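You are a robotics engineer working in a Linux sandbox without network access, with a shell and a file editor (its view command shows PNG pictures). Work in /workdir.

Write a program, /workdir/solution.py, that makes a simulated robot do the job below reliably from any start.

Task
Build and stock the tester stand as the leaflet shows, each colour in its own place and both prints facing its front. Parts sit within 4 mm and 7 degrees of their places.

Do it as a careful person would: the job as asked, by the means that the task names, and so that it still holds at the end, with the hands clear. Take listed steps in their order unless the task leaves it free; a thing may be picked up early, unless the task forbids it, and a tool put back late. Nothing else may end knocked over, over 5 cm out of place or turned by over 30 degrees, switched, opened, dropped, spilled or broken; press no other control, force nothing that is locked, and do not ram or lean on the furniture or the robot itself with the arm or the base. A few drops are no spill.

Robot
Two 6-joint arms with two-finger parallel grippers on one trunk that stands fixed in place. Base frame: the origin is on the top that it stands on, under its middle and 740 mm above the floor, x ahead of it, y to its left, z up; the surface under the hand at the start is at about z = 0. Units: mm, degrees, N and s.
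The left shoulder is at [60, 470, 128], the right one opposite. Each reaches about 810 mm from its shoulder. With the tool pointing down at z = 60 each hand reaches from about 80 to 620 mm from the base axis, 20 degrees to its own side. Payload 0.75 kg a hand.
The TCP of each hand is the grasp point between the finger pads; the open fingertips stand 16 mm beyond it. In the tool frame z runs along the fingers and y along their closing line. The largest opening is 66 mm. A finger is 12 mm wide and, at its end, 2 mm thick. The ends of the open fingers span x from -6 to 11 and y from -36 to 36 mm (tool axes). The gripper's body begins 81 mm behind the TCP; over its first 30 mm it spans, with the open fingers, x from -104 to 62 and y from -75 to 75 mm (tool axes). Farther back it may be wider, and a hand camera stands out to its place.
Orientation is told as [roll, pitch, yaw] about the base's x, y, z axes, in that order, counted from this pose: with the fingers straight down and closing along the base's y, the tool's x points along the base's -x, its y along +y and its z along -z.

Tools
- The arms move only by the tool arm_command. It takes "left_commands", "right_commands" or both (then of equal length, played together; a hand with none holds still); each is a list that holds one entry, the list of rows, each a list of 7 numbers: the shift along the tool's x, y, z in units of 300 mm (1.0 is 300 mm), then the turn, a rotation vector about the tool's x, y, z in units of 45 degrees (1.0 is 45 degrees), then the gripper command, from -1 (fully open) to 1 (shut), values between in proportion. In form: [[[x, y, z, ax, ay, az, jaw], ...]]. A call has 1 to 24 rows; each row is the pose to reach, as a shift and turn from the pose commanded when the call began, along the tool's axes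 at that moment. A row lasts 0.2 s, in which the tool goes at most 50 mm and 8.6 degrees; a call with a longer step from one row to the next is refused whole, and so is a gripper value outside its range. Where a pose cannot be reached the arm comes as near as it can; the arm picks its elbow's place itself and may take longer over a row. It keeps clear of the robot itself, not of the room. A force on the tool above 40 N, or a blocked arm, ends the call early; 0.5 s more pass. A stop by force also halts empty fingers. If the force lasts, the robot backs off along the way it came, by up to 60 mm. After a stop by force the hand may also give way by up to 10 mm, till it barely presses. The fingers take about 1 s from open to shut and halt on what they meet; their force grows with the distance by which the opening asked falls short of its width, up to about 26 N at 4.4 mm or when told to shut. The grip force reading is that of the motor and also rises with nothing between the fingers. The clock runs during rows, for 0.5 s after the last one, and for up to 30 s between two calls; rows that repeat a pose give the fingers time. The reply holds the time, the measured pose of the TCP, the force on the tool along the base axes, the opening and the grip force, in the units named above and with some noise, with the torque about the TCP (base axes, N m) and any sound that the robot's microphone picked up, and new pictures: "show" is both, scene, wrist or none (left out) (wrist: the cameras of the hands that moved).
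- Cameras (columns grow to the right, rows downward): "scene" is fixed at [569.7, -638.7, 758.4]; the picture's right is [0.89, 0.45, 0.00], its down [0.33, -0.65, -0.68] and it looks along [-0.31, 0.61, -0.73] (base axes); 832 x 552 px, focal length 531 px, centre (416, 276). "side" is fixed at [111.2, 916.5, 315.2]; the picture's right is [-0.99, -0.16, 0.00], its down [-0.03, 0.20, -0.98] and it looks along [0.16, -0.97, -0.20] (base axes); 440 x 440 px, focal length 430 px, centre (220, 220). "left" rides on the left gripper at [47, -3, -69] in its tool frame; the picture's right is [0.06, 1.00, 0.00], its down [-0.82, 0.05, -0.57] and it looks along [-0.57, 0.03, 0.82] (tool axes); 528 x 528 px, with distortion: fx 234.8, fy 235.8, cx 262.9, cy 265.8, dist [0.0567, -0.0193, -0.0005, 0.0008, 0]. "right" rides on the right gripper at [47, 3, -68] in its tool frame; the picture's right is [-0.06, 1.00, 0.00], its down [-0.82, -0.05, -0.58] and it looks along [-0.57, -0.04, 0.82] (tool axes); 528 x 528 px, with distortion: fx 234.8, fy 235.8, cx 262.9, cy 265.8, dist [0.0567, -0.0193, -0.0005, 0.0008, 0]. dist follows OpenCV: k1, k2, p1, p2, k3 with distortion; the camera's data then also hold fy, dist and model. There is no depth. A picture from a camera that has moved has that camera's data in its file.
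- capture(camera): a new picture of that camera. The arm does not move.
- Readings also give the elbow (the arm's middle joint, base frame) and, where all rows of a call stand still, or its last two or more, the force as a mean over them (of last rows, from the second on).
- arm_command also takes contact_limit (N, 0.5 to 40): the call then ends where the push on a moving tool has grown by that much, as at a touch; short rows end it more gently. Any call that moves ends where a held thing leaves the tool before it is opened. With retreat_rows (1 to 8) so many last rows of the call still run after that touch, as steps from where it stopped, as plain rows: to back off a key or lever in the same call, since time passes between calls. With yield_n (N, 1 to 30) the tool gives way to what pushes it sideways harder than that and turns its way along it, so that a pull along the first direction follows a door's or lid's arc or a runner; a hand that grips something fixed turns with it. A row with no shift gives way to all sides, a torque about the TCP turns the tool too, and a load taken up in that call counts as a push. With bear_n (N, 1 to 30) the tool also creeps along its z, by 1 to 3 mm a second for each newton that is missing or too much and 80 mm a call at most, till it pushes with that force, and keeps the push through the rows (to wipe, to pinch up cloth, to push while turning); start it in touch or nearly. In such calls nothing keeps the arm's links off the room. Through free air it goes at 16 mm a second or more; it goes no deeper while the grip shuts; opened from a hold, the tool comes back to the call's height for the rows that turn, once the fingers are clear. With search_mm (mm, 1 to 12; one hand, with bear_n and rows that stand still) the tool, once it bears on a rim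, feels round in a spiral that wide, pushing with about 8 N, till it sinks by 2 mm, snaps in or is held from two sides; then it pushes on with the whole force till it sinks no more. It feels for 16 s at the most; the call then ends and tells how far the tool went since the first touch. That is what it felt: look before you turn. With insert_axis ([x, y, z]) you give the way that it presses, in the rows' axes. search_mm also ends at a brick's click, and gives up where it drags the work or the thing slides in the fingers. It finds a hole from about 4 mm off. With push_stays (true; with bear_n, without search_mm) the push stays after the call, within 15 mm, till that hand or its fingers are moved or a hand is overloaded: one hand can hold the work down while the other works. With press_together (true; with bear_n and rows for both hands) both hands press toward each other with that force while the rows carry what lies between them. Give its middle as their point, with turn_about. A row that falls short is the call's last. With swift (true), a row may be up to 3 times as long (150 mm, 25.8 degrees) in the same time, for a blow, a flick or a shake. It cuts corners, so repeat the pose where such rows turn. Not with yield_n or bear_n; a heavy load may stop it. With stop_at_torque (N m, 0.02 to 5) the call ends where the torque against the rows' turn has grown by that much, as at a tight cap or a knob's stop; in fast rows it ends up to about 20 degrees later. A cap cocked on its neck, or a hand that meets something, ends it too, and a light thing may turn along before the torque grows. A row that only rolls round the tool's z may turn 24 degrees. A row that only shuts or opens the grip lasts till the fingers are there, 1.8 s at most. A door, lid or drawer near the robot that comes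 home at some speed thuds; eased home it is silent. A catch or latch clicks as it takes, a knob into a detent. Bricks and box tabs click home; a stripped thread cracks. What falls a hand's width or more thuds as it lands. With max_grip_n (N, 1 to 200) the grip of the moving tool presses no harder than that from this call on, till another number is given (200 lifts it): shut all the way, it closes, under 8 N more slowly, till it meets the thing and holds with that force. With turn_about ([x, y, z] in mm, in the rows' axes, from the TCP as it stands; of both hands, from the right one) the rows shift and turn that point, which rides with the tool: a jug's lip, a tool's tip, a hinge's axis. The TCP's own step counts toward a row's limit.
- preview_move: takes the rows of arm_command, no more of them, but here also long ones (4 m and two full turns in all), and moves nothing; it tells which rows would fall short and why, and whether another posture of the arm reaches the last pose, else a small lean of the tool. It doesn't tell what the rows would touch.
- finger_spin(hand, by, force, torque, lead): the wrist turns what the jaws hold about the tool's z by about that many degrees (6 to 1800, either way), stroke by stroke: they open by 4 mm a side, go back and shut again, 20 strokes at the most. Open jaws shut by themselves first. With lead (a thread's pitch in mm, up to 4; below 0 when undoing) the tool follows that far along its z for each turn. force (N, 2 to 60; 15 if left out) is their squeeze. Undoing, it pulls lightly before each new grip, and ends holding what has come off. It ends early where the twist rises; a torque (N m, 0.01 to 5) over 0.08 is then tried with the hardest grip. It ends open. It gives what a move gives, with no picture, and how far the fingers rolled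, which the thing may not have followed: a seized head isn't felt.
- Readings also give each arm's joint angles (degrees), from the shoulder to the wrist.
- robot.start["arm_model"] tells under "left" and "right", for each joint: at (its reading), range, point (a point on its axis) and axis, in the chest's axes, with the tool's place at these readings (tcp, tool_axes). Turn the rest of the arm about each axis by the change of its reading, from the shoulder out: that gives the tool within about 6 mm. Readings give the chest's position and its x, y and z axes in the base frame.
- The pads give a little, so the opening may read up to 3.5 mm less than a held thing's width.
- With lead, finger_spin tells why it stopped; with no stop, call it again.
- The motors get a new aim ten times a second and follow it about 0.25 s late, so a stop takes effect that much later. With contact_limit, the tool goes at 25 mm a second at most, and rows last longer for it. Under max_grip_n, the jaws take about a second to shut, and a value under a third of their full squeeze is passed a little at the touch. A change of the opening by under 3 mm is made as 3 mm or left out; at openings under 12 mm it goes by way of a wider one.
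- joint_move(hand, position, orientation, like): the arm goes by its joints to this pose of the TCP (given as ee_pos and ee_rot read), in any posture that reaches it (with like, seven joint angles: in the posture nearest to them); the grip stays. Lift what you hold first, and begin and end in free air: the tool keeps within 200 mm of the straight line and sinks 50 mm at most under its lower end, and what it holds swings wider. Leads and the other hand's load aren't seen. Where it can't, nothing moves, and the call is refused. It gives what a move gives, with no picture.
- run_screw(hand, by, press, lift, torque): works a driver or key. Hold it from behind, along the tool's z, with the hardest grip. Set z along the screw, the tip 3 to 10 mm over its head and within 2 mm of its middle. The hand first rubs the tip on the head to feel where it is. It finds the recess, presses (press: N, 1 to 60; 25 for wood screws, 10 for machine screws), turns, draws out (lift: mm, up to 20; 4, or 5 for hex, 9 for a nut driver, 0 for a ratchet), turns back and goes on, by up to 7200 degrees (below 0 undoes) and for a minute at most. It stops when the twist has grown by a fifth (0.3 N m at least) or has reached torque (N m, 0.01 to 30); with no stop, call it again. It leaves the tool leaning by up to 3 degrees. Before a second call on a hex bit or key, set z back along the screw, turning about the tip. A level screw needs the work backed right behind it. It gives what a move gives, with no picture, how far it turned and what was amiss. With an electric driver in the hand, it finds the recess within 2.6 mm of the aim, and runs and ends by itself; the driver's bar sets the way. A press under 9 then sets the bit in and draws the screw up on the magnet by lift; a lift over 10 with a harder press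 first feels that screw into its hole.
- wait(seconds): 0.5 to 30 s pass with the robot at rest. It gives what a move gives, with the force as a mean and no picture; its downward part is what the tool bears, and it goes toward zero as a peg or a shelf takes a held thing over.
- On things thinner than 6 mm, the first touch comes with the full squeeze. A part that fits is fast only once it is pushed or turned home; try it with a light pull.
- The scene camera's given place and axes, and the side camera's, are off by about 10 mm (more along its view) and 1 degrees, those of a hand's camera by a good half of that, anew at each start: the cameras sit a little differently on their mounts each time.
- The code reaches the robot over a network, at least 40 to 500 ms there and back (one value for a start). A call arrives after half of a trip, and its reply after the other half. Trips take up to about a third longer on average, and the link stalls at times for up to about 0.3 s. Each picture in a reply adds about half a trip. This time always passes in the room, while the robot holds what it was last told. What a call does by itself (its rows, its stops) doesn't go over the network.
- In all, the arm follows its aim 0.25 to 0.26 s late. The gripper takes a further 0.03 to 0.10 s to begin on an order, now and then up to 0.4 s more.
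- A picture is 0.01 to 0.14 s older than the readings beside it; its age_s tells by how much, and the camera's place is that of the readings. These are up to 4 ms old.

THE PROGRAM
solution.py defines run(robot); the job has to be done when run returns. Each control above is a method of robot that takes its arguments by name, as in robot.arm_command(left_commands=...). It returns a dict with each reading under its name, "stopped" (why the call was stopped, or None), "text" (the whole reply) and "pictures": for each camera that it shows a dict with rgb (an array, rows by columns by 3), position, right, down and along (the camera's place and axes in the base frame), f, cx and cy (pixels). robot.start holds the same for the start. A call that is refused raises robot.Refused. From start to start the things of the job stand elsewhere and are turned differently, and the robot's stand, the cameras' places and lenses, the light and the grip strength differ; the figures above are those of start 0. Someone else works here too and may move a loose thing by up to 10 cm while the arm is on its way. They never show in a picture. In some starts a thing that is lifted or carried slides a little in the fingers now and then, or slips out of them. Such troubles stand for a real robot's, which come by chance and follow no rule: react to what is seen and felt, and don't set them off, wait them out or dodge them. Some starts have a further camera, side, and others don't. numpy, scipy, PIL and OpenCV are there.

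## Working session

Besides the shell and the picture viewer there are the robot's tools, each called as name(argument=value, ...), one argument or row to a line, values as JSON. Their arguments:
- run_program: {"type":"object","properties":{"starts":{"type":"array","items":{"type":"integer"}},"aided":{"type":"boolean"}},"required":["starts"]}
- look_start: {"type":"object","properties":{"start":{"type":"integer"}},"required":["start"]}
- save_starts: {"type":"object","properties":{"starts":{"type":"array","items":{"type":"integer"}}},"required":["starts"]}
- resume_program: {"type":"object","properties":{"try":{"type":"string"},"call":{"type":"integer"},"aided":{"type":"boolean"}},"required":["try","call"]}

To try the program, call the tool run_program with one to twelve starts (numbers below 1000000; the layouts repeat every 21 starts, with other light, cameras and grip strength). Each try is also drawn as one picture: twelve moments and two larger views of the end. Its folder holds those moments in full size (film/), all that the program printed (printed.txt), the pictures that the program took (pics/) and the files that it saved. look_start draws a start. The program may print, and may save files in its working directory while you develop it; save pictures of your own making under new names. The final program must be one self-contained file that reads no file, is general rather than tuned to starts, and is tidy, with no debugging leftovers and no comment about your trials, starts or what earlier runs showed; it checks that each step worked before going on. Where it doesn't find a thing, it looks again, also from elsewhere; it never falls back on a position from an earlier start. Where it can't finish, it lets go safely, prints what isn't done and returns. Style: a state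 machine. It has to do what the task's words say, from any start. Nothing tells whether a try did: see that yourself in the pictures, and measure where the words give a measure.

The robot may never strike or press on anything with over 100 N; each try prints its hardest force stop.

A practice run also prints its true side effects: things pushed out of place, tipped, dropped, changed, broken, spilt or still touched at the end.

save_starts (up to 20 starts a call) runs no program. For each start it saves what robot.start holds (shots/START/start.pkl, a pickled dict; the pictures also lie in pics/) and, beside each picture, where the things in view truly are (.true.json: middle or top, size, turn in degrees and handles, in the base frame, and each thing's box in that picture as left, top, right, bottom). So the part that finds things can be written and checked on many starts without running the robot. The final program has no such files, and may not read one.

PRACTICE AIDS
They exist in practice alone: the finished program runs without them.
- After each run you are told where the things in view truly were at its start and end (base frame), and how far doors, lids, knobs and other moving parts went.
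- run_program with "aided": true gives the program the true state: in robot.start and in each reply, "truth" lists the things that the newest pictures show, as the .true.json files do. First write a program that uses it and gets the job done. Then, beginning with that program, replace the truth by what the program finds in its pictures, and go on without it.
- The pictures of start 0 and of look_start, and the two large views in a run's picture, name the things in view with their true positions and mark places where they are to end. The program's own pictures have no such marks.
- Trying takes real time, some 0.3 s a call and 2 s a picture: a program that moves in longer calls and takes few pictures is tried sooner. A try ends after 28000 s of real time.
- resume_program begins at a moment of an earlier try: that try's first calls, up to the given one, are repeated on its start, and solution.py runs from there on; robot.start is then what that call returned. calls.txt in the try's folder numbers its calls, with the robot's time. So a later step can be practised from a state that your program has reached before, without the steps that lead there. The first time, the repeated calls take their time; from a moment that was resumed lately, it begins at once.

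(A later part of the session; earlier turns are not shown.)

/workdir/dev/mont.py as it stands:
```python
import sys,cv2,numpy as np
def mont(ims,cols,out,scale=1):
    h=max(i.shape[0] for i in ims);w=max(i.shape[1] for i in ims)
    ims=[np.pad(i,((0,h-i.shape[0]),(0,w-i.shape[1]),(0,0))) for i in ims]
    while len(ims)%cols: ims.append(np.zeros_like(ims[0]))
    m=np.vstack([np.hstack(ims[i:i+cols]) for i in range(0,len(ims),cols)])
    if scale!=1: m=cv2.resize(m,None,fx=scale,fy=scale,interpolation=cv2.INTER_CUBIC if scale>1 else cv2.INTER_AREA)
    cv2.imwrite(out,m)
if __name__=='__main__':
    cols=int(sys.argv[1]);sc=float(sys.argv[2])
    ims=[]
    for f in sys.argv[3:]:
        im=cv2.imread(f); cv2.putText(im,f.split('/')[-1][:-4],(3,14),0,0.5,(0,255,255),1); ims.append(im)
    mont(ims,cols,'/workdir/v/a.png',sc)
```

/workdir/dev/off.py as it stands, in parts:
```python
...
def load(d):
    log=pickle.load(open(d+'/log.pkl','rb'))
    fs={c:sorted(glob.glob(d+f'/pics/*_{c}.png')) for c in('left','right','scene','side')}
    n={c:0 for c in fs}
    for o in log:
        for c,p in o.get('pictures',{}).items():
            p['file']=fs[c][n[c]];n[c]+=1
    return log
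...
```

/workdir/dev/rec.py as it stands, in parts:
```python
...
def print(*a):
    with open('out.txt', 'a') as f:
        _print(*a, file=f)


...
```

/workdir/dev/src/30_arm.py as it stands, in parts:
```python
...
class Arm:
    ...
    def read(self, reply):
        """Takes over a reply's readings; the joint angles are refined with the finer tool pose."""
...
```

```bash
cd /workdir && cat dev/src/90_job.py; cat dev/spy.py dev/build.sh
```

```text
# ---------------------------------------------------------------- the job

class State(enum.Enum):
    CALIBRATE = enum.auto()
    READ_LEAFLET = enum.auto()
    SURVEY = enum.auto()
    CHOOSE = enum.auto()
    SEARCH = enum.auto()
    APPROACH = enum.auto()
    GRASP = enum.auto()
    CARRY = enum.auto()
    FIND_STAND = enum.auto()
    ALIGN = enum.auto()
    INSERT = enum.auto()
    RELEASE = enum.auto()
    VERIFY = enum.auto()
    RECOVER = enum.auto()
    INSPECT = enum.auto()
    FINISH = enum.auto()
    END = enum.auto()


SURVEY_SPOTS = dict(right=[(400, -130), (440, -270), (420, -420), (280, -400), (260, -250), (240, -90), (80, -110), (60, -270)],
                    left=[(70, 130), (210, 230), (340, 230), (400, 90)])
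ALL_ROUND = np.array([0, 120, 240, 60, 180, 300])
MOST_SETBACKS = 8


def area_around(point, radius):
    return tuple((max(low, middle - radius), min(high, middle + radius)) for (low, high), middle in zip(TABLE, point))


class Job:
    """The state machine: each state has a method of its name, which returns the next state."""

    def __init__(self, robot):
        self.robot, self.cell = robot, Cell(robot)
        self.views = []
        self.part = self.transfer = None
        self.failed_state = None
        self.setbacks = self.rounds = self.insertions = self.inspections = 0
        self.goal = self.mouth = None

    def run(self):
        state = State.CALIBRATE
        while state is not State.END:
            try:
                state = getattr(self, state.name.lower())()
            except (Setback, self.robot.Refused) as setback:
                print("%s: %s" % (state.name.lower().replace("_", " "), setback))
                state = self.after_setback(state)

    def after_setback(self, state):
        counter = self.part or self
        counter.setbacks += 1
        if counter.setbacks > MOST_SETBACKS:
            return State.FINISH
        return State.RECOVER if self.part else state

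    # ------------------------------------------------------------ getting to know the scene

    def calibrate(self):
        for arm in self.cell.arms:
            arm.take_control()
        self.cell.find_mounts()
        self.views = self.cell.calibrate()
        return State.READ_LEAFLET

    def read_leaflet(self):
        """Finds the leaflet and reads from it which colour goes where."""
        cell = self.cell
        for x, y in ((500, -120), (500, -240), (500, 0), (470, 120), (470, -60), (530, -180)):
            arm = cell.arms[y < 60]
            cell.park(cell.other(arm))
            view = cell.view_of(arm, (x, y, 50), (280, 320), attitudes((-20, 0, 20), (-25, -10)))
            match = view and find_leaflet(view)
            if match and match.clarity > 0.6:
                lipsticks = read_colours(view, match.place, LIPSTICK_X, ROW_Y, LIPSTICK_TINTS)
                pots = read_colours(view, match.place, POT_X, POT_Y, POT_TINTS)
                if lipsticks and pots:
                    cell.fixtures["leaflet"] = [solid.at(levelled(match.place)) for solid in LEAFLET_SOLIDS]
                    cell.parts = kit(lipsticks, pots)
                    self.views.append(view)
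                    return State.SURVEY
        raise Setback("the leaflet is not to be read")

    def survey(self):
        """Looks over the table, from other sides in each further round, till all parts are found."""
        cell = self.cell
        yaw = (0, 50, -50, 100, -100)[self.rounds % 5]
        self.rounds += 1
        for arm in reversed(cell.arms):
            cell.park(cell.other(arm))
            for spot in SURVEY_SPOTS[arm.name]:
                for steps in ((0,), (-12, 0, 12), (-25, 0, 25)):
                    view = cell.view_of(arm, (*spot, 0), (330,), attitudes(yaw + 1.5 * np.array(steps), steps, steps))
                    if view:
                        self.views.append(view)
                        break
        self.locate(cell.parts, self.views, TABLE)
        missing = [part.name for part in cell.parts if part.place is None]
        if missing:
            self.views = self.views[-30:]
            raise Setback("not found yet: " + ", ".join(missing))
        del cell.fixtures["unseen parts"]
        self.views = []
        self.order_panels()
        return State.CHOOSE

    def locate(self, parts, views, area):
        """Looks in these views for those of the parts whose places are not known."""
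        cell = self.cell
        parts = [part for part in parts if part.place is None]
        if any(part.name in RACK_PLACES for part in parts):
            self.locate_in_rack([part for part in parts if part.name in RACK_PLACES], views)
        for part in parts:
            if part.kind is DECK:
                part.place = find_deck(views, cell.occluders(), area, (REST_HEIGHT,))
                if part.place is not None:
                    cell.fixtures["rest"] = [solid.at(part.place) for solid in REST_SOLIDS]
        # The beige lipstick looks much like the table, so it is looked for when the others no longer mislead.
        for part in sorted(parts, key=lambda part: (part.kind is LIPSTICK, part.colour == "beige")):
            if part.kind in (POT, LIPSTICK):
                part.place = (find_pot if part.kind is POT else find_lipstick)(views, part, cell.occluders(), area)

    def locate_in_rack(self, parts, views):
        cell = self.cell
        rack = find_rack(views, cell.occluders())
        if rack is not None:
            cell.fixtures["rack"] = [RACK_BLOCK.at(rack)]
            for part in parts:
                part.place = rack @ RACK_PLACES[part.name]
            for part in parts:
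                if isinstance(part.kind, Card):
                    part.place = with_print_in_front(views, part, cell.occluders((part,)))

    def order_panels(self):
        """The seat that is harder to reach is filled first, so that the other can serve as a halfway stop."""
        cell = self.cell
        first, second = cell.parts[:2]
        costs = [best_transfer(cell, first, first.place, cell.plinth @ part.seat, True).cost for part in (first, second)]
        if costs[1] > costs[0]:
            first.seat, second.seat = second.seat, first.seat

    # ------------------------------------------------------------ taking a part

    def choose(self):
        """Takes on the leaflet's next step and plans how to do it."""
        self.transfer = None
        self.part = next((part for part in self.cell.parts if not part.is_seated), None)
        if self.part is None:
            return State.INSPECT
        if self.part.place is None:
            return State.SEARCH
        transfer = plan_transfer(self.cell, self.part)
        if transfer.arm is None:
            self.lose_track()
            raise Setback("no grip takes the %s to its seat" % self.part.name)
        self.transfer, self.insertions = transfer, 0
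        return State.APPROACH

    def lose_track(self):
        self.part.last_seen = self.part.place[:3, 3] * [1, 1, 0]
        self.part.place = self.part.socket = None

    def search(self):
        """Looks for a part that is not where it was: first near there, then farther off."""
        cell, part = self.cell, self.part
        cell.fixtures["unseen parts"] = UNSEEN_PARTS[:1]
        views = []
        for offsets, radius in ((((0, 0),), 150), (((130, 0), (-130, 0), (0, 130), (0, -130)), 350)):
            for offset in offsets:
                views += cell.views_around(part.last_seen + (*offset, 0), 4 - len(offsets) // 2, (250, 310), ALL_ROUND + 37 * part.setbacks)
            self.locate([part], views, area_around(part.last_seen, radius))
            if part.place is not None:
                del cell.fixtures["unseen parts"]
                return State.CHOOSE
        raise Setback("the %s is not to be found" % part.name)

    def approach(self):
        """Brings the open fingers round the part, aiming anew by a picture at each stage."""
        cell, part, arm, grip = self.cell, self.part, self.transfer.arm, self.transfer.grip
        cell.park(cell.other(arm))
        arm.opening = self.transfer.hold.taking
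        cell.travel(arm, arm.joints(part.place @ grip @ shift(z=-STAND_OFF - 10)))
        self.sight_part(3.0, (10, 7, 5, 3, 2, 2))
        for backing in (36 if part.kind is PANEL else 26, 0):
            goal = part.place @ grip @ shift(z=-backing)
            arm.glide(goal)
            arm.settle(goal, PINCH, 1.2, 2.0, 1.0, 5)
            moved_by = self.sight_part(1.0, (5, 3, 2, 2))
        if moved_by > 1.5:
            arm.settle(part.place @ grip, PINCH, 1.2, 2.0, 1.0, 5)
        return State.GRASP

    def sight_part(self, slack, reaches):
        """Checks in a new picture that the part is still there, and corrects its place. Returns by how much."""
        part, arm = self.part, self.transfer.arm
        view = arm.look()
        match = match_edges(view, view.camera, part.edges, part.place, leeway(view.camera, part.place, slack, slack, (0.5, 0.2)),
                            reaches, self.cell.obstacles(arm, (part,)))
        if match.clarity < CLEAR - 0.04:
            self.lose_track()
            raise Setback("the %s is not where it was" % part.name)
        before = part.place
        part.place = levelled(match.place @ inv(before)) @ before
        part.place[:2, 3] = match.place[:2, 3]
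        return norm(part.place[:2, 3] - before[:2, 3])

    def grasp(self):
        part, arm, grip = self.part, self.transfer.arm, self.transfer.grip
        arm.set_opening(0, 7)
        if abs(arm.gap + 1.2 - self.transfer.hold.width) > 2.2:
            self.lose_track()
            raise Setback("the fingers have not closed on the %s" % part.name)
        # The pads centre the part between them, but do not shift it along their faces.
        miss = untwist(inv(part.place @ grip @ shift(*PINCH)) @ arm.tool() @ shift(*PINCH)) * [1, 0, 1, 0, 1, 0]
        arm.held, arm.width = part, self.transfer.hold.width
        arm.grip = grip @ shift(*PINCH) @ twist(miss) @ shift(*-PINCH)
        part.socket = None
        arm.glide(shift(z=lift_for(self.cell, part, part.place)) @ arm.tool(), is_free=False)
        return State.CARRY

    # ------------------------------------------------------------ putting it in

    def carry(self):
        cell, transfer, arm = self.cell, self.transfer, self.transfer.arm
        self.goal = self.mouth = transfer.goal if transfer.socket is None else cell.plinth @ transfer.socket
        cell.travel(arm, arm.joints(shift(z=self.part.kind.depth + 24) @ self.goal @ arm.grip))
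        return State.INSERT if transfer.socket is None else State.ALIGN

    def find_stand(self):
        """Looks for the plinth where it has been moved to."""
        cell, arm = self.cell, self.transfer.arm
        cell.fixtures["unseen parts"] = [block(500, 500, 0, 145 if self.part.kind is STRIP else 95).at(cell.plinth)]
        cell.park(arm)
        views = cell.views_around(cell.plinth[:3, 3], 3, (310, 360), ALL_ROUND + 37 * self.part.setbacks)
        hidden = [solid for part in cell.parts if part.socket is None and part is not arm.held for solid in part.solids()]
        place = find_stand(views, cell.stand_edges, hidden, area_around(cell.plinth[:3, 3], 300))
        del cell.fixtures["unseen parts"]
        if place is None:
            raise Setback("the plinth is not to be found")
        cell.move_plinth(place)
        cell.park(cell.other(arm))
        return State.CARRY if arm.held else State.CHOOSE

    def align(self):
        """Brings the part just above its opening, aiming anew by a picture at each stage."""
        cell, part, arm = self.cell, self.part, self.transfer.arm
        for is_first in (True, False):
            view = arm.look()
            if is_first:
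                correct_grip(view, arm, self.insertions > 0)
            part.place = arm.held_place()
            plinth = cell.track_plinth(view)
            if plinth is None:
                part.setbacks += 1
                return State.FIND_STAND if part.setbacks <= MOST_SETBACKS else State.FINISH
            self.goal = plinth @ self.transfer.socket
            self.mouth = self.through_deck(view, plinth) if part.kind is LIPSTICK else self.goal
            foot = inv(arm.grip)[:3, 3]
            if isinstance(part.kind, Card):
                self.mouth, foot = card_pose(arm, self.goal, -4.5, 1), leading_corner(arm)[1]
            hover = arm.tool(arm.raised_by_shoulder(arm.joints(shift(z=part.kind.depth - 1) @ self.mouth @ arm.grip), foot, 8))
            if is_first:
                arm.glide(shift(z=8) @ hover)
                arm.glide(hover)
                arm.settle(hover, foot, 1.5, 2.0, 0.8, 4)
            else:
                arm.settle(hover, foot, 0.6, 2.0, 0.45, 10)
        return State.INSERT

    def through_deck(self, view, plinth):
        """The goal as the deck's hole has it; the deck has some play on its tabs."""
        deck = next(part for part in self.cell.parts if part.kind is DECK)
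        match = match_edges(view, view.camera, deck.edges, plinth @ deck.socket, spread((1.0, 0.7, 0.5), (0.5, 0.3, 0.4)),
                            (6, 4, 3, 2, 2), [solid for part in self.cell.parts if part is not deck for solid in part.solids()])
        place = match.place if match.clarity > CLEAR else plinth @ deck.socket
        nominal = min((deck.seat @ turn(z=angle) for angle in DECK.symmetries), key=lambda seat: abs(seat - deck.socket).sum())
        return place @ inv(nominal) @ self.transfer.socket

    def insert(self):
        part, arm = self.part, self.transfer.arm
        self.insertions += 1
        if self.transfer.socket is None:
            correct_grip(arm.look(), arm, False)
            arm.glide(shift(z=8) @ self.goal @ arm.grip)
            arm.glide(shift(z=-3) @ self.goal @ arm.grip, 3, is_free=False)
            return State.RELEASE
        left = sink(arm, self.goal, self.mouth)
        if left > part.kind.shortfall:
            raise Setback("the %s has stopped %.0f mm above its seat" % (part.name, left))
        return State.RELEASE

    def release(self):
        part, arm = self.part, self.transfer.arm
        arm.relax()
        part.place = self.goal if self.transfer.socket is not None else levelled(arm.held_place())
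        arm.held = None
        arm.set_opening(self.transfer.hold.leaving, 6)
        arm.glide(arm.tool() @ shift(z=-STAND_OFF), is_free=False)
        return State.CHOOSE if self.transfer.socket is None else State.VERIFY

    def verify(self):
        self.check_seat(self.transfer.arm, self.transfer.socket)
        return State.CHOOSE

    def check_seat(self, arm, socket):
        """Makes sure by pictures that the part sits in its socket; if it does not, notes where it is instead."""
        cell, part = self.cell, self.part
        misses = []
        for view in cell.side_views(arm, part, 3):
            miss = seat_miss(cell, view, part, socket)
            if sits_right(miss):
                part.socket = socket @ planar(miss[0], miss[1], miss[5] / DEG)
                part.place = cell.plinth @ part.socket
                return
            misses += [] if miss is None else [miss]
        self.transfer = part.socket = None
        if not misses:
            self.lose_track()
            raise Setback("the %s is not to be seen in its seat" % part.name)
        part.place = cell.plinth @ socket @ twist(np.median(misses, 0))
        raise Setback("the %s does not sit right" % part.name)

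    # ------------------------------------------------------------ setbacks and the end

    def recover(self):
        """Gets the hand clear, and goes on from where things really are."""
        part = self.part
        if self.transfer is None:
            return State.CHOOSE
        arm = self.transfer.arm
        if arm.holds():
            arm.relax()
            top = self.goal[2, 3] + part.kind.depth + 20 if self.goal is not None else 0
            arm.glide(shift(z=np.clip(top - arm.held_place()[2, 3], 5, 80)) @ arm.tool(), is_free=False)
            return State.CARRY
        if arm.held is not None:
            part.place, arm.held = arm.held_place(), None
            self.lose_track()
        arm.set_opening(self.transfer.hold.leaving)
        backed = arm.tool() @ shift(z=-STAND_OFF)
        arm.glide(backed if arm.reaches(backed) else shift(z=30) @ arm.tool(), is_free=False)
        return State.CHOOSE

    def inspect(self):
        """Looks the whole stand over, in case a later step has disturbed an earlier one."""
        cell = self.cell
        views = cell.views_around(apply(cell.plinth, (0, 0, 50)), 2, (260, 310), yaw_of(cell.plinth) + np.array([60, 120, 90, 20, 160]), (-40, -25))
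        for part in cell.parts:
            if not any(sits_right(seat_miss(cell, view, part, part.socket)) for view in views):
                self.part = part
                arm = min(cell.arms, key=lambda arm: norm(arm.chain.shoulder - part.place[:3, 3]))
                cell.park(cell.other(arm))
                self.check_seat(arm, part.socket)
        return State.FINISH

    def finish(self):
        """Sets down what is still held, takes the hands away and tells what is not done."""
        cell = self.cell
        for arm in cell.arms:
            try:
                cell.park(arm)
            except (Setback, self.robot.Refused) as setback:
                print("finish: %s" % setback)
        undone = [part.name for part in cell.parts if not part.is_seated]
        print("Not done: " + (", ".join(undone) or "all of it") + "." if undone or not cell.parts else "The tester stand is built and stocked.")
        return State.END


def run(robot):
    Job(robot).run()


# ---- dev only: logging by wrapping
def tw(T): return untwist(T)/np.repeat([1,DEG],3)
def _wrap_state(name):
    f=getattr(Job,name)
    def g(self):
        TAG['tag']=name+(' '+self.part.name if self.part else '');TAG['job']=self;n=len(LOG);t0=time.process_time()
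        try: r=f(self)
        finally:
            if time.process_time()-t0>8: print('  cpu',name,round(time.process_time()-t0))
        c=self.cell
        if name=='calibrate': note('cal',cals=[a.calibration for a in c.arms],mounts=[a.rough_mount for a in c.arms],plinth=c.plinth)
        if name in('survey','search'): note('map',places={p.name:p.place for p in c.parts},plinth=c.plinth);print(name,'call',len(LOG),[(p.name[:3],*p.place[:2,3].round().astype(int).tolist()) for p in (c.parts if name=='survey' else [self.part]) if p.place is not None])
        if name=='choose' and self.transfer:
            t=self.transfer;print('==',self.part.name,t.arm.name,'cost',round(t.cost,1),'tilt',round(np.arctan2(-t.grip[2,0],-t.grip[2,2])/DEG),apply(t.grip,PINCH).round(),'seat' if t.socket is not None and norm(t.socket[:3,3]-self.part.seat[:3,3])<5 else 'RELAY','call',len(LOG))
        if name=='grasp': print(' grasp gap',self.transfer.arm.gap,tw(inv(self.transfer.grip@shift(*PINCH))@self.transfer.arm.grip@shift(*PINCH))[[0,2,4]])
        if name=='align' and r is State.INSERT:
            a=self.transfer.arm;print(' hover',len(LOG)-n,'calls',tw(inv(self.mouth)@a.held_place()),'mouth',tw(inv(self.goal)@self.mouth)[:2])
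        return r
    setattr(Job,name,g)
for _s in State:
    if _s is not State.END: _wrap_state(_s.name.lower())
_sp=Job.sight_part
def sp(self,*a):
    b=self.part.place;TAG['m']=None
    try: return _sp(self,*a)
    finally:
        m=TAG['m']
        if m is not None:
            note('pre',name=self.part.name,guess=b,fit=m.place,grip=self.transfer.grip,arm=self.transfer.arm.name,clarity=m.clarity)
            print(' pre',tw(inv(b)@m.place)[[0,1,2,5]],'%.2f'%m.clarity,m.count)
Job.sight_part=sp
_me=match_edges
def match_edges(*a,**k):
    m=_me(*a,**k);TAG['m']=m;return m
_fh=find_in_hand
def find_in_hand(view,arm,slides,pivots=(0,)):
    m=_fh(view,arm,slides,pivots);print(' hand',tw(arm.grip@m.place),'%.2f'%m.clarity,m.count,'gap',arm.gap)
    note('over',name=arm.held.name,grip=arm.grip,fit=m.place,arm=arm.name,clarity=m.clarity);return m
_tp=Cell.track_plinth
def tp(self,view):
    b=self.plinth;r=_tp(self,view);m=TAG['m'];print(' plinth',tw(inv(b)@m.place),'%.2f'%m.clarity,m.count)
    note('plinth',guess=b,fit=m.place,arm=view.arm.name,clarity=m.clarity,count=m.count);return r
Cell.track_plinth=tp
_fs=find_seated
def find_seated(view,part,place,occ):
    m=_fs(view,part,place,occ);print(' seated',tw(inv(place)@m.place),'%.2f'%m.clarity,m.count)
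    note('seated',name=part.name,guess=place,fit=m.place,arm=view.arm.name,clarity=m.clarity,count=m.count);return m
_sink=sink
def sink(arm,goal,mouth):
    out=[];pl=arm.play
    def play(*a,**k):
        try: pl(*a,**k)
        finally: e=tw(inv(goal)@arm.held_place());out.append('%.1f(%.1f,%.1f)'%(e[2],e[0],e[1]))
    arm.play=play
    try: return _sink(arm,goal,mouth)
    finally: del arm.play;print(' sink',*out);note('sink',name=arm.held.name,arm=arm.name,goal=goal,mouth=mouth,grip=arm.grip,n=len(out))
#!/bin/bash
# build.sh [extra files]: dev build with recorder;  build.sh final: the real thing
cd /workdir
if [ "$1" = final ]; then cat dev/src/*.py > solution.py; else cat dev/src/*.py "$@" dev/rec.py > solution.py; fi
python3 -m py_compile solution.py && wc -l solution.py
```

```bash
cd /workdir && cat dev/rec.py dev/off.py dev/ed.py; cat dev/t_slip.py; ls runs | tail -30; df -h . | tail -1
```

```text
# ---- dev only: recording
import pickle, time, traceback
LOG = []
TAG = {}


class Recorder:
    def __init__(self, robot):
        self._robot, self.start, self.Refused = robot, robot.start, robot.Refused
        self._keep(robot.start, 'start', {})

    def _keep(self, o, name, kw):
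        d = {k: v for k, v in o.items() if k != 'pictures'}
        d['pictures'] = {c: {a: b for a, b in p.items() if a != 'rgb'} for c, p in o.get('pictures', {}).items()}
        d.update(call=name, args=kw, tag=TAG.get('tag'))
        LOG.append(d)

    def __getattr__(self, name):
        def call(**kw):
            o = getattr(self._robot, name)(**kw)
            self._keep(o, name, kw)
            return o
        return call


NOTES = []


def note(kind, **kw):
    NOTES.append(dict(kind=kind, at=len(LOG) - 1, **kw))


_run = run
_print = print


def print(*a):
    with open('out.txt', 'a') as f:
        _print(*a, file=f)


def run(robot):
    np.set_printoptions(suppress=True, linewidth=220, precision=2)
    t0 = time.process_time()
    try:
        _run(Recorder(robot))
    except Exception:
        print(traceback.format_exc())
        _print(traceback.format_exc()[-300:])
    _print('calls', len(LOG), 'pictures', sum(len(o['pictures']) for o in LOG), 'cpu', round(time.process_time() - t0), 't', LOG[-1].get('t'))
    pickle.dump(LOG, open('log.pkl', 'wb'))
    pickle.dump(NOTES, open('notes.pkl', 'wb'))
import sys,pickle,glob,json,time,types
sys.path.insert(0,'/workdir/dev')
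exec(''.join(open(f).read() for f in sorted(glob.glob('/workdir/dev/src/*.py'))))
from mont import mont
np.set_printoptions(suppress=True,linewidth=220,precision=2)
def load(d):
    log=pickle.load(open(d+'/log.pkl','rb'))
    fs={c:sorted(glob.glob(d+f'/pics/*_{c}.png')) for c in('left','right','scene','side')}
    n={c:0 for c in fs}
    for o in log:
        for c,p in o.get('pictures',{}).items():
            p['file']=fs[c][n[c]];n[c]+=1
    return log
def mkarms(start): 
    r=types.SimpleNamespace(start=start);return [Arm(r,'left'),Arm(r,'right')]
def mkview(o,arm):
    p=dict(o['pictures'][arm.name])
    if 'rgb' not in p: p['rgb']=cv2.imread(p['file'])[:,:,::-1]
    arm.read(o);v=View(p,arm);v.file=p.get('file','');v.rgb=p['rgb'];return v
def draw(v,items=(),scale=1,gain=1.0,mask=False):
    im=cv2.convertScaleAbs(np.ascontiguousarray(v.rgb[:,:,::-1]),alpha=gain)
    if mask: im[cv2.morphologyEx(v.usable,cv2.MORPH_GRADIENT,np.ones((2,2),'u1'))>0]=(255,255,0)
    im=cv2.resize(im,None,fx=scale,fy=scale,interpolation=cv2.INTER_CUBIC)
    for model,place,*rest in items:
        cam=rest[0] if rest else v.camera
        e=model(apply(inv(place),cam[:3,3]))
        for u in v.project(apply(inv(cam)@place,e[:,:3])):
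            u=((u+.5)*scale-.5).round().astype(int)
            if 0<=u[0]<im.shape[1] and 0<=u[1]<im.shape[0]: im[u[1]:u[1]+1+(scale>1),u[0]:u[0]+1+(scale>1)]=(0,255,0)
    cv2.putText(im,getattr(v,'file','')[-13:-4],(3,14),0,0.5,(0,255,255),1)
    return im
def tw(T): return untwist(T)/np.repeat([1,DEG],3)
def mounted(start):
    arms=mkarms(start)
    for a in arms: a.rough_mount=find_mount(mkview(start,a))
    return arms
def truth(o,name): return [t for t in o['truth'] if t['name']==name]
class EndOfLog(Exception): pass
class Replay:
    Refused=RuntimeError
    def __init__(s,d,quiet=False): s.log=load(d);s.i=0;s.start=s._get(0);s.quiet=quiet
    def _get(s,i):
        o=dict(s.log[i]);o['pictures']={c:dict(p,rgb=cv2.imread(p['file'])[:,:,::-1]) for c,p in o['pictures'].items()};return o
    def __getattr__(s,name):
        def call(**kw):
            s.i+=1
            if s.i>=len(s.log): raise EndOfLog()
            if s.log[s.i]['call']!=name or s.log[s.i]['args'].get('show')!=kw.get('show'): raise EndOfLog('diverged at %d'%s.i)
            return s._get(s.i)
        return call
def calibrated(d):
    log=load(d);notes=pickle.load(open(d+'/notes.pkl','rb'));arms=mkarms(log[0]);n=[n for n in notes if n['kind']=='cal'][-1]
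    for a,c,m in zip(arms,n['cals'],n['mounts']): a.calibration=np.r_[c,np.zeros(21-len(c))];a.rough_mount=m
    return log,arms,n['plinth'],notes
def tagged(log,arms,*tags): return [mkview(o,a) for o in log if o['tag'] in tags for a in arms if a.name in o['pictures']]
def rectify(v,plane,xr,yr,s=5,cam=None,tick=10,gamma=1):
    cam=v.camera if cam is None else cam
    x,y=np.meshgrid(np.arange(xr[0],xr[1],1/s),np.arange(yr[1],yr[0],-1/s))
    u=v.project(apply(inv(cam)@plane,np.stack([x,y,0*x],-1))).astype('f4')
    im=cv2.remap(np.ascontiguousarray(v.rgb[:,:,::-1]),u,None,cv2.INTER_CUBIC);im=(255*(im/255.)**gamma).astype('u1')
    for a in range(-300,300,tick):
        if xr[0]<a<xr[1]:
            c=int(round((a-xr[0])*s));im[::6,c]=(0,255,0);cv2.putText(im,str(a),(c+1,10),0,.35,(0,255,255))
        if yr[0]<a<yr[1]:
            r=int(round((yr[1]-a)*s));im[r,::6]=(0,255,0);cv2.putText(im,str(a),(1,r-1),0,.35,(0,255,255))
    return im
XZ=turn(x=90);YZ=turn(z=90)@turn(x=90)

def kind_of(name):
    return PANEL if 'panel' in name else DECK if 'deck' in name else LIPSTICK if 'lipstick' in name else POT if 'pot' in name else HEADER if 'header' in name else STRIP
def part_of(name,place=None): return Part(name,kind_of(name),place,name.split()[0])
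def noted(d,*kinds):
    log,arms,pl,notes=calibrated(d);T=[n['T'] for n in notes if n['kind']=='T']
    for n in notes:
        if n['kind'] in kinds:
            a=arms[n['arm']=='right'];n['T']=T and T[0];n['run']=d
            yield n,(lambda a=a,n=n:mkview(log[n['at']],a)),a
def tplace(t): return planar(t['centre'][0],t['centre'][1],t['yaw'],t['foot_top_z'][0])
exec(open('/workdir/dev/truthy.py').read())
def surveyed(d,tags=('survey','leaflet','cal')):
    log,arms,pl,notes=calibrated(d)
    things=[t for o in log if o['tag'] in ('survey','leaflet','cal','start',None) for t in o.get('truth',[])]
    T=pl@inv(tplace([t for t in things if t['name']=='tester plinth'][0]))
    c=types.SimpleNamespace(plinth=pl);from_truth(c,things,T)
    c.T=T;c.leaflet=[t for t in things if t['name']=='leaflet'][:1];c.arms=arms
    return tagged(log,arms,*tags),c
def cell_of(d,index=0):
    log,arms,pl,notes=calibrated(d);c=Cell(types.SimpleNamespace(start=log[0]));c.arms=arms;c.plinth=pl
    m=[n for n in notes if n['kind']=='map'][index];c.parts=kit(list(LIPSTICK_TINTS),list(POT_TINTS))
    for p in c.parts: p.place=m['places'][p.name]
    first=[n for n in notes if n['kind']=='map'][0]['places']
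    del c.fixtures['unseen parts']
    v=[mkview(o,a) for o in log if o['tag']=='read_leaflet' for a in arms if a.name in o['pictures']][-1]
    c.fixtures['leaflet']=[s.at(levelled(find_leaflet(v).place)) for s in LEAFLET_SOLIDS]
    c.fixtures['rest']=[s.at(first['lipstick deck']) for s in REST_SOLIDS]
    c.fixtures['rack']=[RACK_BLOCK.at(first['first side panel']@inv(RACK_PLACES['first side panel']))]
    for a in arms: a.read(log[m['at']])
    return c,log,notes
def sub(f,a,b):
    f='/workdir/dev/src/'+f if '/' not in f else f
    s=open(f).read(); assert a in s,(f,a); open(f,'w').write(s.replace(a,b,1))
def cut(f,a,b,new):
    f='/workdir/dev/src/'+f if '/' not in f else f
    s=open(f).read(); i=s.index(a); j=s.index(b,i) if b else len(s); open(f,'w').write(s[:i]+new+s[j:])
exec(open('/workdir/dev/off.py').read())
for d in sys.argv[1:]:
    log=pickle.load(open(d+'/log.pkl','rb'))
    for i,o in enumerate(log):
        if o.get('stopped') and 'left the tool' in o['stopped']:
            h='left' if 'left hand' in o['stopped'] else 'right'
            print(d,i,o['tag'],o['stopped'][:18])
            for k in (i-2,i-1,i):
                p=log[k];print('    ',p['tag'],p['t'],p[h+'_ee_pos'],p[h+'_ee_rot'],p[h+'_finger_gap'],len(p['args'][h+'_commands'][0]))
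            rows=np.array(o['args'][h+'_commands'][0]);print('    rows',(rows[:6,:3]*300).round().tolist(),(rows[:6,3:6]*45).round().tolist()[-1])
            print('    ',[l for l in o['text'].split('\n') if 'sound' in l or 'heard' in l])
015_start13
015_start4
016_start13
017_start1
017_start12
017_start17
017_start4
018_start2
018_start3
018_start6
019_start10
019_start14
019_start16
019_start18
019_start19
019_start23
019_start7
019_start9
020_start21
020_start22
020_start26
020_start28
020_start29
020_start30
020_start32
020_start33
020_start36
020_start37
020_start38
020_start41
/dev/vda        252G  3.4G   78G   5% /
```

```bash
cd /workdir && cat > /tmp/a.py <<'E'
exec(open('/workdir/dev/off.py').read())
for d in ['020_start22','020_start28','019_start7']:
    log=load('runs/'+d)
    print(d,[(i,o['tag'],list(o['pictures'])[0],o['pictures'][list(o['pictures'])[0]]['file'][-13:-4]) for i,o in enumerate(log) if o['tag'] and o['tag'].startswith('search') and o['pictures']][:5],sum(1 for o in log if o['tag'] and o['tag'].startswith('search') and o['pictures']))
    for o in log:
        if o['tag'] and o['tag'].startswith('search') and o['pictures']:
            n=o['tag'][7:]
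            print([t for t in o['truth'] if n.split()[-1] in t['name']][:2]);break
E
python3 /tmp/a.py; cat dev/mont.py dev/truthy.py
```

```text
020_start22 [(105, 'search second side panel', 'left', '/134_left'), (108, 'search second side panel', 'left', '/137_left'), (110, 'search second side panel', 'left', '/139_left'), (113, 'search second side panel', 'left', '/143_left'), (115, 'search second side panel', 'left', '/145_left')] 96
[{'name': 'side panel', 'centre': [207.0, 264.0, 19.0], 'size': [6.0, 56.0, 68.0], 'yaw': -144.0, 'tilt': 90, 'foot_top_z': [16.0, 22.0]}, {'name': 'side panel', 'centre': [177.0, 81.0, 40.0], 'size': [6.0, 56.0, 68.0], 'yaw': 167.0, 'tilt': 0, 'foot_top_z': [6.0, 74.0]}]
020_start28 [(135, 'search lipstick deck', 'right', '167_right'), (137, 'search lipstick deck', 'right', '169_right'), (140, 'search lipstick deck', 'right', '173_right'), (142, 'search lipstick deck', 'right', '175_right'), (429, 'search header card', 'left', '/480_left')] 100
[{'name': 'lipstick deck', 'centre': [449.0, -193.0, 17.0], 'size': [232.0, 56.0, 6.0], 'yaw': -96.0, 'tilt': 0, 'foot_top_z': [14.0, 20.0]}]
019_start7 [(129, 'search lipstick deck', 'right', '159_right'), (131, 'search lipstick deck', 'right', '161_right'), (134, 'search lipstick deck', 'right', '165_right'), (136, 'search lipstick deck', 'right', '167_right'), (138, 'search lipstick deck', 'right', '169_right')] 32
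[{'name': 'lipstick deck', 'centre': [478.0, -201.0, 17.0], 'size': [232.0, 56.0, 6.0], 'yaw': -89.0, 'tilt': 0, 'foot_top_z': [14.0, 20.0]}]
import sys,cv2,numpy as np
def mont(ims,cols,out,scale=1):
    h=max(i.shape[0] for i in ims);w=max(i.shape[1] for i in ims)
    ims=[np.pad(i,((0,h-i.shape[0]),(0,w-i.shape[1]),(0,0))) for i in ims]
    while len(ims)%cols: ims.append(np.zeros_like(ims[0]))
    m=np.vstack([np.hstack(ims[i:i+cols]) for i in range(0,len(ims),cols)])
    if scale!=1: m=cv2.resize(m,None,fx=scale,fy=scale,interpolation=cv2.INTER_CUBIC if scale>1 else cv2.INTER_AREA)
    cv2.imwrite(out,m)
if __name__=='__main__':
    cols=int(sys.argv[1]);sc=float(sys.argv[2])
    ims=[]
    for f in sys.argv[3:]:
        im=cv2.imread(f); cv2.putText(im,f.split('/')[-1][:-4],(3,14),0,0.5,(0,255,255),1); ims.append(im)
    mont(ims,cols,'/workdir/v/a.png',sc)


# ---- dev only: world from truth
ORDER=['beige','pink','orange','red','purple','brown'];POTS=['green','yellow','blue']
def tplace(t): return planar(t['centre'][0],t['centre'][1],t['yaw'],t['foot_top_z'][0])
def from_truth(c,things,T=np.eye(4),leaflet=None):
    by={}
    for t in things:
        if not any(u['centre']==t['centre'] for u in by.get(t['name'],[])): by.setdefault(t['name'],[]).append(t)
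    P=lambda n,i=0:T@tplace(by[n][i])
    parts=[]
    def add(name,kind,place,seat,colour=None):
        p=Part(name,kind,place,colour);p.seat=seat;parts.append(p)
    for i in(0,1): add('side panel',PANEL,P('side panel',i),shift((-1,1)[i]*PANEL_X,ROW_Y,SLOT_FLOOR))
    add('lipstick deck',DECK,P('lipstick deck'),shift(0,ROW_Y,DECK_LEVEL))
    for n,x in zip(ORDER,LIPSTICK_X): add(n+' lipstick',LIPSTICK,P(n+' lipstick'),shift(x,ROW_Y,LIPSTICK_FLOOR),n)
    for n,x in zip(POTS,POT_X): add(n+' balm pot',POT,P(n+' balm pot'),shift(x,POT_Y,POT_FLOOR),n)
    add('header card',HEADER,P('header card'),shift(0,HEADER_Y,SLOT_FLOOR))
    add('front strip',STRIP,P('front strip'),shift(0,STRIP_Y,STRIP_FLOOR))
    c.parts=parts
    if c.plinth is None: c.plinth=P('tester plinth')
    rack=P('header card')@inv(RACK_PLACES['header card'])
    if leaflet is None: leaflet=by.get('leaflet',[None])[0]
    c.fixtures={'rack':[RACK_BLOCK.at(rack)],'rest':[s.at(P('lipstick deck')) for s in REST_SOLIDS],'beyond':[block(500,400,0,145,400,640)]}
    if leaflet: c.fixtures['leaflet']=[s.at(T@planar(leaflet['centre'][0]-96,leaflet['centre'][1],leaflet['yaw']+90)) for s in LEAFLET_SOLIDS]
```

```bash
cd /workdir && python3 dev/mont.py 4 0.75 runs/020_start22/pics/{134,137,139,143}_left.png runs/020_start28/pics/{167,169}_right.png $(ls runs/020_start28/pics/48[0-9]_left.png | head -2) && ls runs/020_start22/ | head; python3 -c "
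import json;print(open('/workdir/shots/0/pics/000_scene.true.json').read()[:1500])" 2>/dev/null | head -30
```

```text
calls.txt
film
film.png
log.pkl
notes.pkl
out.txt
pics
printed.txt
solution.py
{"time_s": 0.0, "things": [{"name": "tester plinth", "centre": [319.0, 80.0, 11.0], "size": [232.0, 154.0, 22.0], "yaw": 166.0, "tilt": 0, "foot_top_z": [0.0, 22.0], "box": [399, 224, 540, 319]}, {"name": "side panel", "centre": [266.0, 340.0, 38.0], "size": [6.0, 56.0, 68.0], "yaw": -90.0, "tilt": 0, "foot_top_z": [4.0, 72.0], "box": [484, 162, 506, 188]}, {"name": "side panel", "centre": [266.0, 260.0, 38.0], "size": [6.0, 56.0, 68.0], "yaw": -90.0, "tilt": 0, "foot_top_z": [4.0, 72.0], "box": [468, 181, 493, 208]}, {"name": "header card", "centre": [431.0, 300.0, 72.0], "size": [170.0, 4.0, 135.0], "yaw": -90.0, "tilt": 0, "foot_top_z": [4.0, 139.0], "box": [543, 146, 581, 239]}, {"name": "front strip", "centre": [356.0, 300.0, 22.0], "size": [170.0, 4.0, 36.0], "yaw": -90.0, "tilt": 0, "foot_top_z": [4.0, 40.0], "box": [509, 175, 538, 228]}, {"name": "lipstick deck", "centre": [430.0, -257.0, 17.0], "size": [232.0, 56.0, 6.0], "yaw": -105.0, "tilt": 0, "foot_top_z": [14.0, 20.0], "box": [380, 365, 506, 493]}, {"name": "beige lipstick", "centre": [410.0, -76.0, 37.0], "size": [19.0, 19.0, 74.0], "yaw": 106.0, "tilt": 0, "foot_top_z": [0.0, 74.0], "box": [474, 309, 489, 345]}, {"name": "pink lipstick", "centre": [154.0, -94.0, 37.0], "size": [19.0, 19.0, 74.0], "yaw": -122.0, "tilt": 0, "foot_top_z": [0.0, 74.0], "box": [341, 266, 358, 302]}, {"name": "orange lipstick", "centre": [129.0, -136.0, 37.0], "size": [19.0, 19.0, 74.0], "yaw": -53.0, "tilt": 0, "foot_top_z": [0.0,
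```

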